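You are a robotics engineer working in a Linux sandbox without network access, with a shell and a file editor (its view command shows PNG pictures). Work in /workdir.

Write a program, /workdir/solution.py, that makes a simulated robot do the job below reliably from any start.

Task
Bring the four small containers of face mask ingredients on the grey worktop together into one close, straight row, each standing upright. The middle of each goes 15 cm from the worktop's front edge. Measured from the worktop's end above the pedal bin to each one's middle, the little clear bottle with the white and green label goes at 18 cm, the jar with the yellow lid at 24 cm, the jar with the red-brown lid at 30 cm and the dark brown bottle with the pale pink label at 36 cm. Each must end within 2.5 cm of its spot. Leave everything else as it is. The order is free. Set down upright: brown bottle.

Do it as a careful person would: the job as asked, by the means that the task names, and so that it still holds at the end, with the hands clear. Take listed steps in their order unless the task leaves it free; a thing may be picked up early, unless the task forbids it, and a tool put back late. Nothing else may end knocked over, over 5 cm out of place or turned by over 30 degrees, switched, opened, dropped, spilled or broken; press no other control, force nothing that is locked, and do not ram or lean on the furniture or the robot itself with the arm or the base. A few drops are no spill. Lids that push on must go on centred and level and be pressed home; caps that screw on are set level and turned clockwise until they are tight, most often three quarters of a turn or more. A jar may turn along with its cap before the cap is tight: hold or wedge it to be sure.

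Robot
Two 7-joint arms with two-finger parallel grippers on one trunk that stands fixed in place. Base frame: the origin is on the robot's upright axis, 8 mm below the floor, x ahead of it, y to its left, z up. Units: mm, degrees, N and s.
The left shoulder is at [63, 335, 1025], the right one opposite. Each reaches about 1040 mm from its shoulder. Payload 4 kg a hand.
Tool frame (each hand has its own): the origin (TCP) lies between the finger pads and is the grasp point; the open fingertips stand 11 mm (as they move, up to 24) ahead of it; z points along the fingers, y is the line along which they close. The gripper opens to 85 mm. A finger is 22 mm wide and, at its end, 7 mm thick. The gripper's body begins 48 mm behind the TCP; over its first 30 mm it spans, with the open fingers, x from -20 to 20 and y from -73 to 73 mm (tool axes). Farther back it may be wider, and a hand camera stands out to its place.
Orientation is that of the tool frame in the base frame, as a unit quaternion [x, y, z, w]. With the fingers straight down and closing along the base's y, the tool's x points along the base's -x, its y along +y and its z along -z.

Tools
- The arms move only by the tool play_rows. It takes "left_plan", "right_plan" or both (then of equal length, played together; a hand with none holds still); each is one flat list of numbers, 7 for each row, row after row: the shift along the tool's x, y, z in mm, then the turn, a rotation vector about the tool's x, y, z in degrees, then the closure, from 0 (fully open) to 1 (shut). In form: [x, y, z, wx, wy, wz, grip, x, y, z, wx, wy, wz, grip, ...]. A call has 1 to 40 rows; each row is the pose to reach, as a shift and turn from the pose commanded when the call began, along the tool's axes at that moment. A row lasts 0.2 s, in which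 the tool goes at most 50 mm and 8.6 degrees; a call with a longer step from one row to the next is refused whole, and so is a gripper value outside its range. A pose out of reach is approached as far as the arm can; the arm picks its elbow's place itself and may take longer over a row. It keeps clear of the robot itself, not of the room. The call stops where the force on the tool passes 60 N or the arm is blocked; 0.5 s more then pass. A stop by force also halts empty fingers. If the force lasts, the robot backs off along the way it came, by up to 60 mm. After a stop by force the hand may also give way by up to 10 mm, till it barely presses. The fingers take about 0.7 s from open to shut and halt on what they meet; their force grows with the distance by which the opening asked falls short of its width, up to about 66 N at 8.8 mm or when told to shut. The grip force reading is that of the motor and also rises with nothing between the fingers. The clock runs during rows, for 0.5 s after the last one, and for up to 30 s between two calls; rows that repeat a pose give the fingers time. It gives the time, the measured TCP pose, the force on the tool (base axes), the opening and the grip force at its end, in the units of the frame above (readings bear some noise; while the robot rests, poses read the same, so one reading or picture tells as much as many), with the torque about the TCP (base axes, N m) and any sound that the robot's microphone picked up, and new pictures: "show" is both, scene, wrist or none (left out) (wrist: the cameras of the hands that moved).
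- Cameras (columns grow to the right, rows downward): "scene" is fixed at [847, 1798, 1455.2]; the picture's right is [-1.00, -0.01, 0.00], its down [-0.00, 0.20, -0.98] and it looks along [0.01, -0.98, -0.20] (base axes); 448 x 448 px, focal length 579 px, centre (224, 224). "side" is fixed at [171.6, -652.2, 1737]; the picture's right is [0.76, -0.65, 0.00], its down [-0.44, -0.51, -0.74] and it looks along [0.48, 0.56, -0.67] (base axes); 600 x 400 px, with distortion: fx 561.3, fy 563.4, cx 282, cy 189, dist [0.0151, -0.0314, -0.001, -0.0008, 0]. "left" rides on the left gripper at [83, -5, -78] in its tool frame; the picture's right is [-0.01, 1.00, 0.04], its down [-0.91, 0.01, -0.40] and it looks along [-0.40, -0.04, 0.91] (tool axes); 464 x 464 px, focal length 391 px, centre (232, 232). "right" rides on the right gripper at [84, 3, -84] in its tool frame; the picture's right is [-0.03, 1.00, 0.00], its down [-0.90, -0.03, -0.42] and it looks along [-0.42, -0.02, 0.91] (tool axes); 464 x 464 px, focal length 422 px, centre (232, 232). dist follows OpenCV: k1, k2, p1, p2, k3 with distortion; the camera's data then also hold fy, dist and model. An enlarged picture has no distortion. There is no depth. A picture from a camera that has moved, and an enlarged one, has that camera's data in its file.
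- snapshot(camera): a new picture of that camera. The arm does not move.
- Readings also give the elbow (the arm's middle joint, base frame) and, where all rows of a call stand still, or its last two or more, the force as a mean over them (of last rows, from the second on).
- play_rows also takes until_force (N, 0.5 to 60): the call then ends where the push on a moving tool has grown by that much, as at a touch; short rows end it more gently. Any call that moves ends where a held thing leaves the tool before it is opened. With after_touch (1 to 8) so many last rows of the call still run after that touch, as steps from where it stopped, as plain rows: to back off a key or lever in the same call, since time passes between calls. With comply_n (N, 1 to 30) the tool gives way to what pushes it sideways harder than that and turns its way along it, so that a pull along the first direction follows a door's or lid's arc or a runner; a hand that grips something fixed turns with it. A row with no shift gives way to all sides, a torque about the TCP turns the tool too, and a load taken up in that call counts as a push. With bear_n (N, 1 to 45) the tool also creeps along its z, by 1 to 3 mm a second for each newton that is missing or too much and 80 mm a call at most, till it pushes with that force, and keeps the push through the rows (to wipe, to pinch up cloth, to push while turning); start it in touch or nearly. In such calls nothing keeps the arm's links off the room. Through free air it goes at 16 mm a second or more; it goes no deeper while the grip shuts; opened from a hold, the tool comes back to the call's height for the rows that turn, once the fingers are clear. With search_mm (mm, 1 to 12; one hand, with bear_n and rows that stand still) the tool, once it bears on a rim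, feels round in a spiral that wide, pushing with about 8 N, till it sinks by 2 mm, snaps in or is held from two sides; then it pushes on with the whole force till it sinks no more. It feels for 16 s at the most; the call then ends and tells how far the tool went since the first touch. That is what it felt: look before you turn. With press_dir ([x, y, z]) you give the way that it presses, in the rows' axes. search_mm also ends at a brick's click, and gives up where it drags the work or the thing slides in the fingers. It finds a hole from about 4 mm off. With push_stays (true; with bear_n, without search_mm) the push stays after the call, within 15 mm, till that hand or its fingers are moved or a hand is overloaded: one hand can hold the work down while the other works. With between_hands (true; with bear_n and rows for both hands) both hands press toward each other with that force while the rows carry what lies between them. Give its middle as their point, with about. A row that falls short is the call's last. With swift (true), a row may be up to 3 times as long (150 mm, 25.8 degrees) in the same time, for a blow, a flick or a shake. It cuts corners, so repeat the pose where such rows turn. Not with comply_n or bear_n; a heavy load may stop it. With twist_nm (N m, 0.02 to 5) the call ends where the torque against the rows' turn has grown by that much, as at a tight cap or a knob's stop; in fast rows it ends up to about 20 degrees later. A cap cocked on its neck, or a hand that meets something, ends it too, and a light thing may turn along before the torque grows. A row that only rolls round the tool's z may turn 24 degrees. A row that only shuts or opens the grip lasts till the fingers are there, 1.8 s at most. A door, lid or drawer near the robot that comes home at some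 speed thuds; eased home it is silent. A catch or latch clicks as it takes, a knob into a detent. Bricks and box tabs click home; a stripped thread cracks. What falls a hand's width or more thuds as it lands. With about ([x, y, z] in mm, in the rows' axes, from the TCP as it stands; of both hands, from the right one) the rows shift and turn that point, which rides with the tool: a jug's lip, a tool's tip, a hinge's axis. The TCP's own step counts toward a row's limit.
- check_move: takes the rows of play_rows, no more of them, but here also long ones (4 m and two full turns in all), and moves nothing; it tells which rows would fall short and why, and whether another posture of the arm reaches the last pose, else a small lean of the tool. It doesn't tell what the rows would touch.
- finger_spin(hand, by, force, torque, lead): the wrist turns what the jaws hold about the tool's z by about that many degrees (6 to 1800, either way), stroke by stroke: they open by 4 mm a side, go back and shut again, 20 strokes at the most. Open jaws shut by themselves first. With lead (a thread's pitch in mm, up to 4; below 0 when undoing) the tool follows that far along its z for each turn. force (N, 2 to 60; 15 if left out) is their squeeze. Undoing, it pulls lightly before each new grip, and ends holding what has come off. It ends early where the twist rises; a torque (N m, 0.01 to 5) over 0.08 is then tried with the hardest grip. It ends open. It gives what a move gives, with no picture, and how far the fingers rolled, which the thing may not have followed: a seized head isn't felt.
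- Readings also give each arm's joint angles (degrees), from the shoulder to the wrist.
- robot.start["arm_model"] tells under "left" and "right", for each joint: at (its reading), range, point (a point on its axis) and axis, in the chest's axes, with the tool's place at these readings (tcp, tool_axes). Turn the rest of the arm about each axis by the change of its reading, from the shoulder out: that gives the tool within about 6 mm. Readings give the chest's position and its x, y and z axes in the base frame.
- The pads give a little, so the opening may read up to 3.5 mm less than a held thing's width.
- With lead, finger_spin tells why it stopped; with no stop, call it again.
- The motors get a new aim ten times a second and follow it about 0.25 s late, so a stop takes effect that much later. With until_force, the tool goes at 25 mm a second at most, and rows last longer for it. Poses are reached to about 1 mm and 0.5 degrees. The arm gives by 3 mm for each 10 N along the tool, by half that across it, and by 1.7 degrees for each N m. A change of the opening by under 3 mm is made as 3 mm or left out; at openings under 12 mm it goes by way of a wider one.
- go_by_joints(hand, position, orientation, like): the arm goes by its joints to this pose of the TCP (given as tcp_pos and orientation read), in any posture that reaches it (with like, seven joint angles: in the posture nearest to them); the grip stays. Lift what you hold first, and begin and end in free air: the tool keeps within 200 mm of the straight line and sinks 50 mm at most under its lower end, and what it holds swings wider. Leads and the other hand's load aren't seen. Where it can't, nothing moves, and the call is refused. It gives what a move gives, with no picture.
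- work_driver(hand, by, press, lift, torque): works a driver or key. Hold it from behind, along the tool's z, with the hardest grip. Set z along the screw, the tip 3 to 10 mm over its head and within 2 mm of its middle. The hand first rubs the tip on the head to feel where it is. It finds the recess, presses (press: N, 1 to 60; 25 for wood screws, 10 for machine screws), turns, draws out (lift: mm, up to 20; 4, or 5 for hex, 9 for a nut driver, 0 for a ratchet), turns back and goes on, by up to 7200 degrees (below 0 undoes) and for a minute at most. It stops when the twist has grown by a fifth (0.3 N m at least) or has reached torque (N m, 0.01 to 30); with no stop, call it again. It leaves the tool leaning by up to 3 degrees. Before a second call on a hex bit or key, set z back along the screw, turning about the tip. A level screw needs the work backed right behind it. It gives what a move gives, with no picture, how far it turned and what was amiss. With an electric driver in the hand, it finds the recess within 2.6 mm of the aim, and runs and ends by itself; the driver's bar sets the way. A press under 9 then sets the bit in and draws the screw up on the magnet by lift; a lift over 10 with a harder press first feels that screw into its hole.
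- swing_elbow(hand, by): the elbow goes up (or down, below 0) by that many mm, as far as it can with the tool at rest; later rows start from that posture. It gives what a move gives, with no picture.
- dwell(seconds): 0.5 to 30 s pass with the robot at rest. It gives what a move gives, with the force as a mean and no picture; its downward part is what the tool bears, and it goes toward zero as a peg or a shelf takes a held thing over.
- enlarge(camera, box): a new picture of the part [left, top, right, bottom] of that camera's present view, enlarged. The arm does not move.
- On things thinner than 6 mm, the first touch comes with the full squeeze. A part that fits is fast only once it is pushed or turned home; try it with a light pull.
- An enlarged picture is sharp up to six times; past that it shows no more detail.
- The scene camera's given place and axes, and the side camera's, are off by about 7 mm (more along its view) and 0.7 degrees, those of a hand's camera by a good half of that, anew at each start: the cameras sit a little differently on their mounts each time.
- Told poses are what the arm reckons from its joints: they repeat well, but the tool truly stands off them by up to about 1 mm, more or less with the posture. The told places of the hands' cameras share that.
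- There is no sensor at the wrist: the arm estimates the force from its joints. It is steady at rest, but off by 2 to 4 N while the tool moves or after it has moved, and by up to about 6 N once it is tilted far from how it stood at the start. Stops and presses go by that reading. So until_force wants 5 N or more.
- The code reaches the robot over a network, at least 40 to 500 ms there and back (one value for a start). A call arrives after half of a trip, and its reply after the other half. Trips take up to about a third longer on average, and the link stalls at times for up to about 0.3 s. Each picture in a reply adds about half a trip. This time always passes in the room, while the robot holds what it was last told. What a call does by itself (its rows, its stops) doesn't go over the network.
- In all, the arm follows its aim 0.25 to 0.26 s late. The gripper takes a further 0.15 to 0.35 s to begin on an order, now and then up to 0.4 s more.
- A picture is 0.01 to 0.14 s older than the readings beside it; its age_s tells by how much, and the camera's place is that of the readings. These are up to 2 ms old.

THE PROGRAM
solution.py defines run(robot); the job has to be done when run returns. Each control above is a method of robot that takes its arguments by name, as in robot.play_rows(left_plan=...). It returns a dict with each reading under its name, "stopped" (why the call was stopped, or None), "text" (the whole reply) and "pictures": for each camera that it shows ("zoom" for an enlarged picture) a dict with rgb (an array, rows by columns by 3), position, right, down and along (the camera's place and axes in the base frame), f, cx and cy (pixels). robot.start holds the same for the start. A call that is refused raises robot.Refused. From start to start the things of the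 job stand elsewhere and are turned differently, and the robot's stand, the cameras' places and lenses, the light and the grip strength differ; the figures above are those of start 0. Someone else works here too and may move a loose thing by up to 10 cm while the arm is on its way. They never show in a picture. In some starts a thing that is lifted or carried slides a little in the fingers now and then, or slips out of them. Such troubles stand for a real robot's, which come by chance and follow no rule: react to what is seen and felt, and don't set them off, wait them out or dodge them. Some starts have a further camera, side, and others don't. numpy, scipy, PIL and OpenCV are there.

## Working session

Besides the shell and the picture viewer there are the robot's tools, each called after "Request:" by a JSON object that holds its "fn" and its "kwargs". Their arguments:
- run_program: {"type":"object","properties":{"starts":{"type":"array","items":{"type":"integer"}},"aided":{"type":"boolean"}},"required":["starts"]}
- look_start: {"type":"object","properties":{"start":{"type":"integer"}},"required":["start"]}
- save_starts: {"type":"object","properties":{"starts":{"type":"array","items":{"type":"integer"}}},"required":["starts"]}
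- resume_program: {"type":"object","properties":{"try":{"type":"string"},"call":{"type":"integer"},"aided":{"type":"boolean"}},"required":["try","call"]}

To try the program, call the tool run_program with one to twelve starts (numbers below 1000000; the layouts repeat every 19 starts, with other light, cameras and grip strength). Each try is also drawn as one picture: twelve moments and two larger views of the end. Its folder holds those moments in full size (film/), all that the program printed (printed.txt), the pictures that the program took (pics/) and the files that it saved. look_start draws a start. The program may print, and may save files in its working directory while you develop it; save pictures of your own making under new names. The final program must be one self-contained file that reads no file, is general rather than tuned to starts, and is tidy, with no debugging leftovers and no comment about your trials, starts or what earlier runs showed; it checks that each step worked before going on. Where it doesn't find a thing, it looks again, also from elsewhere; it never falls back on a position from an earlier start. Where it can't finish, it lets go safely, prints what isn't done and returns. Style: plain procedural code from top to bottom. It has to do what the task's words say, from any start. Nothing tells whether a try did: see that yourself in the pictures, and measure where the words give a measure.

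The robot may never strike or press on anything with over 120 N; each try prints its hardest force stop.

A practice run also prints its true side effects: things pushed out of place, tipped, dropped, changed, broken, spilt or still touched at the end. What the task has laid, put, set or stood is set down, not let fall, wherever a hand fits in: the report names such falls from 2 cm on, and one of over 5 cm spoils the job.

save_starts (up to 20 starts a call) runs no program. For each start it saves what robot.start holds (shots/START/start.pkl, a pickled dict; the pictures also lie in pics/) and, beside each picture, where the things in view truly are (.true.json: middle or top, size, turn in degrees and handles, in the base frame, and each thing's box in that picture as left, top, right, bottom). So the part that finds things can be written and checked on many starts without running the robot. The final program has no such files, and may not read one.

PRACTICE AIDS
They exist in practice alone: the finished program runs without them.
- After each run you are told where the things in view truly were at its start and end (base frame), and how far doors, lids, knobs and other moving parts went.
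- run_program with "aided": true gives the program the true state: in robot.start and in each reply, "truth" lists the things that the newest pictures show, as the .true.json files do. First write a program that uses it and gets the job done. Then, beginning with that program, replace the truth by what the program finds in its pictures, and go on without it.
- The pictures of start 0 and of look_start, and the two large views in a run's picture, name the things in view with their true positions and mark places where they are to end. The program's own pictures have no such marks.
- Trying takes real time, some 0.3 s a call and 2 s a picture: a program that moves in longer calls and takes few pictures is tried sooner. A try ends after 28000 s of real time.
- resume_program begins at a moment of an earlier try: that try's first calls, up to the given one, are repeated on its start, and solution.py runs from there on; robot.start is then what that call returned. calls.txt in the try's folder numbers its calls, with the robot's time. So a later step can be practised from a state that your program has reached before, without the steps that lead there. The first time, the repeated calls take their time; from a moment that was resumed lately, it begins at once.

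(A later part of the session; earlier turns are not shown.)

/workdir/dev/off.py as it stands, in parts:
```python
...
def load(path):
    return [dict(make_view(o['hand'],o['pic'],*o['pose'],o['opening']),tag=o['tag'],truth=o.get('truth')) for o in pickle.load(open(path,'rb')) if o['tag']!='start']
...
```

Request:
{"fn": "run_program", "kwargs": {"starts": [1,2,3,5,6,7,8,9], "aided": true}}

```text
start 1: the program ran to its end; ended at 284 s after 130 calls; force stops 0; side effects: none; picture: runs/007_start1/film.png
truly, at the start (base frame, mm): oil dropper bottle middle [666.0, -219.0, 952.0], turned 4.0 degrees; right sink unit worktop top [835.0, 138.0, 912.0], turned -86.0 degrees; spice jar middle [705.0, 47.0, 962.0], turned -89.0 degrees; turmeric jar middle [629.0, 179.0, 949.0], turned 4.0 degrees; rose water bottle middle [766.0, -162.0, 964.0], turned -131.0 degrees; lid middle [629.0, 179.0, 981.0], turned 4.0 degrees; lid middle [666.0, -219.0, 987.0], turned 4.0 degrees; yellow sponge middle [612.0, 343.0, 928.0]; lid middle [705.0, 47.0, 1007.0], turned -89.0 degrees; lid middle [766.0, -162.0, 1009.0], turned -131.0 degrees
truly, at the end (base frame, mm): oil dropper bottle middle [690.0, -110.0, 952.0], turned 78.0 degrees; right sink unit worktop top [835.0, 138.0, 912.0], turned -86.0 degrees; spice jar middle [685.0, -49.0, 962.0], turned -96.0 degrees; turmeric jar middle [681.0, 12.0, 949.0], turned -49.0 degrees; rose water bottle middle [678.0, 71.0, 964.0], turned -87.0 degrees; yellow sponge middle [612.0, 343.0, 928.0]
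Looking again: the left hand did not get there (stopped in row 9 (left hand): the held thing left the tool; the commanded pose is now the measured one).
Done: the jar with the yellow lid stands 1 mm from its spot.
Done: the jar with the red-brown lid stands 1 mm from its spot.
Done: the brown bottle stands 1 mm from its spot.
Done: the clear bottle stands 3 mm from its spot.

start 2: the program ran to its end; ended at 238 s after 101 calls; force stops 0; side effects: none; picture: runs/007_start2/film.png
truly, at the start (base frame, mm): oil dropper bottle middle [515.0, -163.0, 942.0], turned -45.0 degrees; right sink unit worktop top [895.0, -56.0, 902.0], turned -135.0 degrees; spice jar middle [852.0, 53.0, 952.0], turned -51.0 degrees; turmeric jar middle [791.0, 126.0, 938.0], turned -45.0 degrees; rose water bottle middle [546.0, -228.0, 953.0], turned 90.0 degrees; lid middle [515.0, -163.0, 976.0], turned -45.0 degrees; lid middle [546.0, -228.0, 998.0], turned 90.0 degrees
truly, at the end (base frame, mm): oil dropper bottle middle [617.0, -110.0, 942.0], turned -45.0 degrees; right sink unit worktop top [895.0, -56.0, 902.0], turned -135.0 degrees; spice jar middle [660.0, -68.0, 952.0], turned 40.0 degrees; turmeric jar middle [702.0, -25.0, 938.0], turned -60.0 degrees; rose water bottle middle [745.0, 18.0, 953.0], turned 173.0 degrees; lid middle [617.0, -110.0, 976.0], turned -45.0 degrees
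Done: the jar with the yellow lid stands 1 mm from its spot.
Done: the jar with the red-brown lid stands 0 mm from its spot.
Done: the brown bottle stands 2 mm from its spot.
Done: the clear bottle stands 1 mm from its spot.

start 3: the program ran to its end; ended at 254 s after 114 calls; force stops 0; side effects: none; picture: runs/007_start3/film.png
truly, at the start (base frame, mm): oil dropper bottle middle [484.0, -122.0, 945.0], turned -46.0 degrees; right sink unit worktop top [924.0, -32.0, 905.0], turned -136.0 degrees; spice jar middle [840.0, 86.0, 955.0], turned 178.0 degrees; turmeric jar middle [767.0, 161.0, 942.0], turned -46.0 degrees; rose water bottle middle [524.0, -188.0, 957.0], turned 43.0 degrees; lid middle [484.0, -122.0, 980.0], turned -46.0 degrees; lid middle [524.0, -188.0, 1002.0], turned 43.0 degrees; lid middle [767.0, 161.0, 974.0], turned -46.0 degrees; lid middle [840.0, 86.0, 1000.0], turned 178.0 degrees
truly, at the end (base frame, mm): oil dropper bottle middle [643.0, -77.0, 945.0], turned -53.0 degrees; right sink unit worktop top [924.0, -32.0, 905.0], turned -136.0 degrees; spice jar middle [687.0, -35.0, 955.0], turned 171.0 degrees; turmeric jar middle [729.0, 4.0, 942.0], turned -1.0 degrees; rose water bottle middle [774.0, 45.0, 957.0], turned 47.0 degrees; lid middle [643.0, -77.0, 980.0], turned -53.0 degrees
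Done: the jar with the yellow lid stands 2 mm from its spot.
Done: the jar with the red-brown lid stands 1 mm from its spot.
Done: the brown bottle stands 1 mm from its spot.
Done: the clear bottle stands 2 mm from its spot.

start 5: the program ran to its end; ended at 249 s after 99 calls; force stops 0; side effects: none; picture: runs/007_start5/film.png
truly, at the start (base frame, mm): oil dropper bottle middle [529.0, -141.0, 957.0], turned -47.0 degrees; right sink unit worktop top [964.0, -60.0, 917.0], turned -137.0 degrees; spice jar middle [906.0, 148.0, 967.0], turned -98.0 degrees; turmeric jar middle [814.0, 139.0, 954.0], turned -47.0 degrees; rose water bottle middle [606.0, -174.0, 969.0], turned 15.0 degrees; lid middle [529.0, -141.0, 992.0], turned -47.0 degrees; lid middle [606.0, -174.0, 1014.0], turned 15.0 degrees
truly, at the end (base frame, mm): oil dropper bottle middle [681.0, -104.0, 957.0], turned -39.0 degrees; right sink unit worktop top [964.0, -60.0, 917.0], turned -137.0 degrees; spice jar middle [727.0, -63.0, 967.0], turned -77.0 degrees; turmeric jar middle [770.0, -23.0, 954.0], turned -24.0 degrees; rose water bottle middle [815.0, 18.0, 969.0], turned 37.0 degrees; lid middle [681.0, -104.0, 992.0], turned -39.0 degrees
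Done: the jar with the yellow lid stands 1 mm from its spot.
Done: the jar with the red-brown lid stands 1 mm from its spot.
Done: the brown bottle stands 1 mm from its spot.
Done: the clear bottle stands 2 mm from its spot.

start 6: the program ran to its end; ended at 245 s after 99 calls; force stops 0; side effects: none; picture: runs/007_start6/film.png
truly, at the start (base frame, mm): oil dropper bottle middle [569.0, -267.0, 948.0], turned -1.0 degrees; right sink unit worktop top [855.0, 73.0, 908.0], turned -91.0 degrees; spice jar middle [750.0, 188.0, 958.0], turned 174.0 degrees; turmeric jar middle [566.0, 133.0, 945.0], turned -1.0 degrees; rose water bottle middle [685.0, -205.0, 960.0], turned -5.0 degrees; lid middle [566.0, 133.0, 977.0], turned -1.0 degrees; yellow sponge middle [651.0, 269.0, 924.0]; lid middle [750.0, 188.0, 1003.0], turned 174.0 degrees; lid middle [569.0, -267.0, 983.0], turned -1.0 degrees; lid middle [685.0, -205.0, 1005.0], turned -5.0 degrees
truly, at the end (base frame, mm): oil dropper bottle middle [689.0, -159.0, 948.0], turned 29.0 degrees; right sink unit worktop top [855.0, 73.0, 908.0], turned -91.0 degrees; spice jar middle [693.0, -99.0, 958.0], turned -178.0 degrees; turmeric jar middle [695.0, -38.0, 945.0], turned -30.0 degrees; rose water bottle middle [696.0, 25.0, 960.0], turned -57.0 degrees; yellow sponge middle [651.0, 269.0, 924.0]; lid middle [689.0, -159.0, 983.0], turned 29.0 degrees; lid middle [693.0, -99.0, 1003.0], turned -178.0 degrees
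Done: the jar with the yellow lid stands 1 mm from its spot.
Done: the jar with the red-brown lid stands 2 mm from its spot.
Done: the brown bottle stands 3 mm from its spot.
Done: the clear bottle stands 1 mm from its spot.

start 7: the program ran to its end; ended at 286 s after 114 calls; force stops 0; side effects: none; picture: runs/007_start7/film.png
truly, at the start (base frame, mm): oil dropper bottle middle [528.0, -174.0, 949.0], turned -45.0 degrees; right sink unit worktop top [920.0, -81.0, 909.0], turned -135.0 degrees; spice jar middle [752.0, -34.0, 959.0], turned -73.0 degrees; turmeric jar middle [806.0, 114.0, 946.0], turned -45.0 degrees; rose water bottle middle [582.0, -229.0, 961.0], turned -39.0 degrees; lid middle [528.0, -174.0, 984.0], turned -45.0 degrees; lid middle [582.0, -229.0, 1006.0], turned -39.0 degrees; lid middle [752.0, -34.0, 1004.0], turned -73.0 degrees
truly, at the end (base frame, mm): oil dropper bottle middle [640.0, -134.0, 949.0], turned -31.0 degrees; right sink unit worktop top [920.0, -81.0, 909.0], turned -135.0 degrees; spice jar middle [684.0, -90.0, 959.0], turned -66.0 degrees; turmeric jar middle [727.0, -50.0, 946.0], turned -60.0 degrees; rose water bottle middle [770.0, -9.0, 961.0], turned 28.0 degrees; lid middle [640.0, -134.0, 984.0], turned -31.0 degrees; lid middle [684.0, -90.0, 1004.0], turned -66.0 degrees
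Done: the jar with the yellow lid stands 1 mm from its spot.
Done: the jar with the red-brown lid stands 2 mm from its spot.
Done: the brown bottle stands 2 mm from its spot.
Done: the clear bottle stands 2 mm from its spot.

start 8: the program ran to its end; ended at 908 s after 482 calls; force stops 0; side effects: none; picture: runs/007_start8/film.png
truly, at the start (base frame, mm): oil dropper bottle middle [502.0, -147.0, 957.0], turned -44.0 degrees; right sink unit worktop top [932.0, -45.0, 918.0], turned -134.0 degrees; spice jar middle [850.0, 129.0, 967.0], turned -62.0 degrees; turmeric jar middle [773.0, 147.0, 954.0], turned -44.0 degrees; rose water bottle middle [586.0, -208.0, 969.0], turned -14.0 degrees; lid middle [502.0, -147.0, 992.0], turned -44.0 degrees; lid middle [586.0, -208.0, 1014.0], turned -14.0 degrees
truly, at the end (base frame, mm): oil dropper bottle middle [502.0, -147.0, 957.0], turned -44.0 degrees; right sink unit worktop top [932.0, -45.0, 918.0], turned -134.0 degrees; spice jar middle [850.0, 129.0, 967.0], turned -62.0 degrees; turmeric jar middle [736.0, -19.0, 954.0], turned -59.0 degrees; rose water bottle middle [778.0, 24.0, 969.0], turned 23.0 degrees; lid middle [502.0, -147.0, 992.0], turned -44.0 degrees
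Looking again: no clear way for the jar with the yellow lid.
Looking again: no clear way for the jar with the yellow lid.
Looking again: no clear way for the jar with the yellow lid.
Looking again: no clear way for the jar with the yellow lid.
Looking again: no clear way for the jar with the yellow lid.
Looking again: no clear way for the jar with the yellow lid.
Looking again: no clear way for the jar with the yellow lid.
Looking again: no clear way for the jar with the yellow lid.
Looking again: no clear way for the jar with the yellow lid.
Looking again: no clear way for the jar with the yellow lid.
Looking again: no clear way for the jar with the yellow lid.
Looking again: no clear way for the jar with the yellow lid.
Looking again: no clear way for the jar with the yellow lid.
Looking again: no clear way for the jar with the yellow lid.
Looking again: no clear way for the jar with the yellow lid.
Looking again: no clear way for the jar with the yellow lid.
Looking again: no clear way for the jar with the yellow lid.
Looking again: no clear way for the jar with the yellow lid.
Looking again: no clear way for the jar with the yellow lid.
Looking again: no clear way for the jar with the yellow lid.
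Looking again: no clear way for the jar with the yellow lid.
Looking again: no clear way for the jar with the yellow lid.
Not done: the jar with the yellow lid stands 246 mm from its spot.
Done: the jar with the red-brown lid stands 1 mm from its spot.
Done: the brown bottle stands 2 mm from its spot.
Not done: the clear bottle stands 152 mm from its spot.

start 9: the program ran to its end; ended at 224 s after 113 calls; force stops 0; side effects: none; picture: runs/007_start9/film.png
truly, at the start (base frame, mm): oil dropper bottle middle [462.0, -189.0, 941.0], turned -48.0 degrees; right sink unit worktop top [908.0, -109.0, 901.0], turned -138.0 degrees; spice jar middle [720.0, -70.0, 951.0], turned 136.0 degrees; turmeric jar middle [753.0, 85.0, 938.0], turned -48.0 degrees; rose water bottle middle [541.0, -204.0, 953.0], turned -78.0 degrees; lid middle [462.0, -189.0, 976.0], turned -48.0 degrees; lid middle [541.0, -204.0, 998.0], turned -78.0 degrees; lid middle [720.0, -70.0, 996.0], turned 136.0 degrees; lid middle [753.0, 85.0, 970.0], turned -48.0 degrees
truly, at the end (base frame, mm): oil dropper bottle middle [623.0, -149.0, 941.0], turned -55.0 degrees; right sink unit worktop top [908.0, -109.0, 901.0], turned -138.0 degrees; spice jar middle [671.0, -107.0, 951.0], turned 128.0 degrees; turmeric jar middle [716.0, -67.0, 938.0], turned -40.0 degrees; rose water bottle middle [760.0, -27.0, 953.0], turned -70.0 degrees; lid middle [623.0, -149.0, 976.0], turned -55.0 degrees; lid middle [671.0, -107.0, 996.0], turned 128.0 degrees
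Done: the jar with the yellow lid stands 1 mm from its spot.
Done: the jar with the red-brown lid stands 2 mm from its spot.
Done: the brown bottle stands 1 mm from its spot.
Done: the clear bottle stands 1 mm from its spot.
```

```bash
cd /workdir && grep -n "left the tool" -B14 -A14 runs/007_start1/trace.txt | cut -c1-260 | head -60; echo; grep -n "MOVE\|path\|found" runs/007_start8/trace.txt | head -20 | cut -c1-220
```

```text
83-MOVE brown bottle left [222.  120.5  65.  -22.5  45. ] [150.  360.   65.  -82.5  45. ] 1.01
84-path [222.  120.5 105.  -22.5  45. ] [225.  192.3 105.  -22.5  45. ] [225.  360.  105.  -22.5  45. ] [150.  360.  105.  -82.5  45. ] 0.98
85-  t 143.1 l 9  [157.1 305.1 286.4 -31.   31.2] open 85.3 0. F [ 1.2 -1.2 -0.9] J [ 19.  36. -21.  38.  15.  76.  -5.] 
86-  photo 24 oil[121, 71, 41]/0 spi[150, 239, 51]/0 tur[150, 300, 38]/0 ros[224, 121, 53]/0 dis[448, 281, 64]/0 dis[290, 638, 21]/0
87-  t 146.2 l 8  [221.2 119.3 169.5 -22.5  44.7] open 85.3 0. F [ 1.6 -0.2  0.2] J [ 38.  54. -10.  31.  29.  55. -30.] 
88-  photo 25 oil[121, 71, 41]/0 spi[150, 239, 51]/0 tur[150, 300, 38]/0 ros[224, 121, 53]/0 dis[448, 281, 64]/0
89-confirm True brown bottle [0. 0. 0.] 1. [1.   0.   0.66 0.91]
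90-path [222.  120.5 105.  -22.5  45. ] [225.  192.3 105.  -22.5  45. ] [225.  360.  105.  -22.5  45. ] [150.  360.  105.  -82.5  45. ] 1.08
91-  t 149.9 l 3  [221.7 119.9 170.  -22.4  44.7] open 65.2 0. F [ 1.3 -0.5  0.2] J [ 38.  54. -10.  30.  29.  55. -30.] 
92-  t 155.4 l 23 {'until_force': 10} [222.8 120.4  64.5 -22.4  45.1] open 65.2 0. F [0.9 0.9 1.2] J [ 38.  56.  -5.  47.  32.  38. -39.] 
93-  photo 26 oil[121, 71, 41]/0 spi[150, 239, 51]/0 tur[150, 300, 38]/0 ros[224, 121, 53]/0 dis[448, 281, 64]/0
94-confirm True brown bottle [-0.5  0.5  0. ] 0.95 [1.   0.   0.77 0.85]
95-  t 158.7 l 3  [222.9 120.4  64.9 -22.4  45.1] open 42.3 76.2 F [0.3 0.4 1.2] J [ 38.  56.  -5.  47.  32.  38. -39.] 
96-  t 161.7 l 11  [222.1 120.4 105.  -22.4  45.1] open 42.3 77.1 F [ 1.4 -1.1 -2.8] J [ 38.  54.  -7.  43.  30.  43. -36.] 
97:  t 164. l 34  [224.9 208.  105.3 -23.1  45.4] open 35.7 0.4 F [ 2.  -0.7  0.3] J [ 30.  45.  -9.  62.  32.  32. -35.] stopped in row 9 (left hand): the held thing left the tool; the commanded pose is now the measured one
98-  t 167.6 l 24 {'until_force': 6} [225.3 208.4  90.2 -23.   45.8] open 36. 2. F [ 3.4 -2.6  1.2] J [ 30.  45.  -7.  64.  32.  29. -37.] stopped in row 14 (left hand): the force on the tool changed by as much as was asked; the commanded pose now lies on the 
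99-  t 169.6 l 3  [225.3 208.4  90.3 -23.   45.3] open 56.8 0. F [ 2.  -2.   0.5] J [ 30.  46.  -8.  64.  32.  30. -36.] 
100-  t 171.8 l 7  [224.7 208.  170.2 -23.1  45.3] open 56.8 0.1 F [ 1.4 -1.1 -1. ] J [ 29.  43. -12.  54.  29.  42. -29.] 
101:PRINT Looking again: the left hand did not get there (stopped in row 9 (left hand): the held thing left the tool; the commanded pose is now the measured one).
102-  t 175.1 l 12  [106.4 564.8 241.9 -10.   22.2] open 84.7 0. F [ 2.8 -0.9 -0.6] J [ -5.  19. -16.  68.   7.  71.  -4.] 
103-  photo 27 oil[121, 71, 41]/0 spi[150, 239, 51]/0 tur[150, 300, 38]/0 ros[226, 208, 53]/0 dis[290, 638, 21]/0
104-  t 177.8 l 7  [128.5 472.6 243.2  18.   21.8] open 84.7 0. F [ 2.2 -1.3  0.1] J [ 17.  30. -10.  51.  20.  84. -46.] 
105-  photo 28 oil[121, 71, 41]/0 spi[150, 239, 51]/0 tur[150, 300, 38]/0 ros[226, 208, 53]/0 dis[290, 638, 21]/0 dis[448, 281, 64]/0
106-  t 181.7 l 13  [117.1 439.7 242.3 -57.8  21.8] open 84.7 0.1 F [ 1.5 -0.4 -0.4] J [ -5.  33. -32.  50.   5.  82.  34.] 
107-  photo 29 oil[121, 71, 41]/0 spi[150, 239, 51]/0 tur[150, 300, 38]/0 ros[226, 208, 53]/0 dis[290, 638, 21]/0 dis[448, 281, 64]/0
108-  t 184.4 l 7  [131.  280.1 241.7 -33.7  25.1] open 84.7 0.1 F [ 1.8 -0.8 -1.6] J [ 22.  39. -20.  39.  15.  79.  -5.] 
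109-  photo 30 oil[121, 71, 41]/0 spi[150, 239, 51]/0 tur[150, 300, 38]/0 ros[226, 208, 53]/0 dis[448, 281, 64]/0 dis[290, 638, 21]/0
110-  t 188.8 l 14  [-77.6 673.9 338.3  -3.8  27.5] open 84.7 0. F [ 1.  -2.  -0.6] J [-15. -10.  -3.  84.  -6.  79.  12.] 
111-  t 191.4 r 9  [ 72.6  54.5 243.3  42.6  22. ] open 85.3 0.1 F [-0.8  1.5 -0.7] J [ -8.  24. -15.  61.  -8.  79.  42.] 
112-  photo 31 oil[121, 71, 41]/0 spi[150, 239, 51]/0 tur[150, 300, 38]/0 ros[226, 208, 53]/0
113-  t 194.8 r 11  [147.9 106.2 243.5 -15.9  21.6] open 85.3 0. F [-0.3  1.4  1.3] J [ 20.  35.   4.  42.   8.  84. -28.] 
114-  photo 32 oil[121, 71, 41]/0 spi[150, 239, 51]/0 tur[150, 300, 38]/0 ros[226, 208, 53]/0 dis[448, 281, 64]/0
115-  t 197.5 r 7  [ 97.9 192.1 242.3  18.3  22. ] open 85.3 0.1 F [1.5 1.  0.5] J [18. 28. -7. 55.  4. 76. -2.] 

36:found jar with the yellow lid [129.5 485.5   0. ] [0. 0. 1.] scale 1. 0.75 [1.   0.   0.51 0.96] 4.
37:found jar with the red-brown lid [ 61.5 444.    0. ] [0. 0. 1.] scale 1. 0.94 [1.   0.   0.58 0.92] 4.
38:found brown bottle [175.5  58.5   0. ] [0. 0. 1.] scale 1.01 0.9 [1.   0.   0.57 0.95] 4.
39:found clear bottle [72.  43.5  0. ] [0. 0. 1.] scale 1. 0.47 [0.94 0.   0.42 0.89] 4.
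40:MOVE jar with the red-brown lid left [ 61.5 444.   42.   30.   35. ] [150. 300.  42.  15.  35.] 3.1
41:path [ 61.5 444.   57.   30.   35. ] [150. 300.  57.  15.  35.] 0.02
47:path [ 61.5 444.   57.   30.   35. ] [150. 300.  57.  15.  35.] 0.02
61:MOVE brown bottle right [175.5  58.5  66.   52.5  35. ] [150. 360.  66.  90.  35.] 2.63
62:path [175.5  58.5  81.   52.5  35. ] [ 65.  148.9  81.   60.   35. ] [ 65.  360.   81.   82.5  35. ] [150. 360.  81.  90.  35.] 0.75
69:path [175.   59.   81.   52.5  35. ] [ 65.  149.3  81.   60.   35. ] [ 65.  360.   81.   82.5  35. ] [150. 360.  81.  90.  35.] 0.72
83:MOVE jar with the yellow lid left [129.5 485.5  67.5  15.   55. ] [150.  240.   67.5  75.   55. ] 1.09
104:found jar with the yellow lid [129.5 485.5   0. ] [0. 0. 1.] scale 1. 0.78 [1.   0.   0.52 0.96] 3.6
105:found jar with the red-brown lid [151. 299.   0.] [0. 0. 1.] scale 1. 0.89 [1.   0.   0.56 0.91] 3.6
106:found brown bottle [151.5 359.    0. ] [0. 0. 1.] scale 1.01 0.94 [1.   0.   0.58 0.97] 3.6
107:found clear bottle [72.5 44.   0. ] [0. 0. 1.] scale 1.01 0.47 [0.92 0.   0.42 0.88] 3.6
108:MOVE jar with the yellow lid left [129.5 485.5  68.   15.   55. ] [150. 240.  68.  75.  55.] 1.05
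129:found jar with the yellow lid [129.5 485.5   0. ] [0. 0. 1.] scale 1. 0.77 [1.   0.   0.52 0.97] 3.8
130:found jar with the red-brown lid [151. 299.   0.] [0. 0. 1.] scale 0.99 0.91 [1.   0.   0.57 0.92] 3.8
131:found brown bottle [151.5 359.    0. ] [0. 0. 1.] scale 1.01 0.94 [1.   0.   0.58 0.97] 3.8
132:found clear bottle [72.  43.5  0. ] [0. 0. 1.] scale 0.99 0.42 [0.94 0.   0.4  0.88] 3.8
```

```bash
cd /workdir && cat > dev/clut.py <<'E'
import sys,pickle,numpy as np,cv2,glob
ims=[]
for d in sys.argv[1:]:
    st=pickle.load(open(d+'/state.pkl','rb'))
    im=np.full((840,500,3),220,np.uint8)
    for h,f in st['clutter']: im[f<=0]=(90,90,90) if h>100 else (0,180,0)
    cv2.rectangle(im,(60,60),(499,839),(0,0,0),1)
    for t in st['things'].values(): cv2.circle(im,tuple((t['foot'][:2]+60).astype(int).tolist()),21,(0,0,255),2)
    V=pickle.load(open(d+'/views.pkl','rb'))
    seen={}
    for v in V:
        for t in v['truth'] or []:
            if 'centre' in t and t['name']!='lid': seen.setdefault(t['name'],t)
    for n,t in seen.items():
        c=(np.array(t['centre'])-st['origin'])@st['axes']; yaw=t.get('yaw',0)-np.degrees(np.arctan2(st['axes'][1,0],st['axes'][0,0]))
        if 'size' in t: cv2.polylines(im,[cv2.boxPoints(((c[0]+60,c[1]+60),tuple(t['size'][:2]),yaw)).astype(np.int32)],True,(255,0,0),2)
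        cv2.putText(im,n[:9],(int(c[0]+30),int(c[1]+60)),0,0.7,(255,0,0),2)
    cv2.putText(im,d.split('start')[-1],(10,40),0,1.2,(0,0,0),2)
    ims.append(cv2.resize(im,None,fx=.5,fy=.5,interpolation=cv2.INTER_AREA))
while len(ims)%4: ims.append(ims[0]*0)
cv2.imwrite('dev/o.png',np.vstack([np.hstack(ims[i:i+4]) for i in range(0,len(ims),4)]))
E
python3 dev/clut.py runs/007_start*
```

```text
(no output)
```

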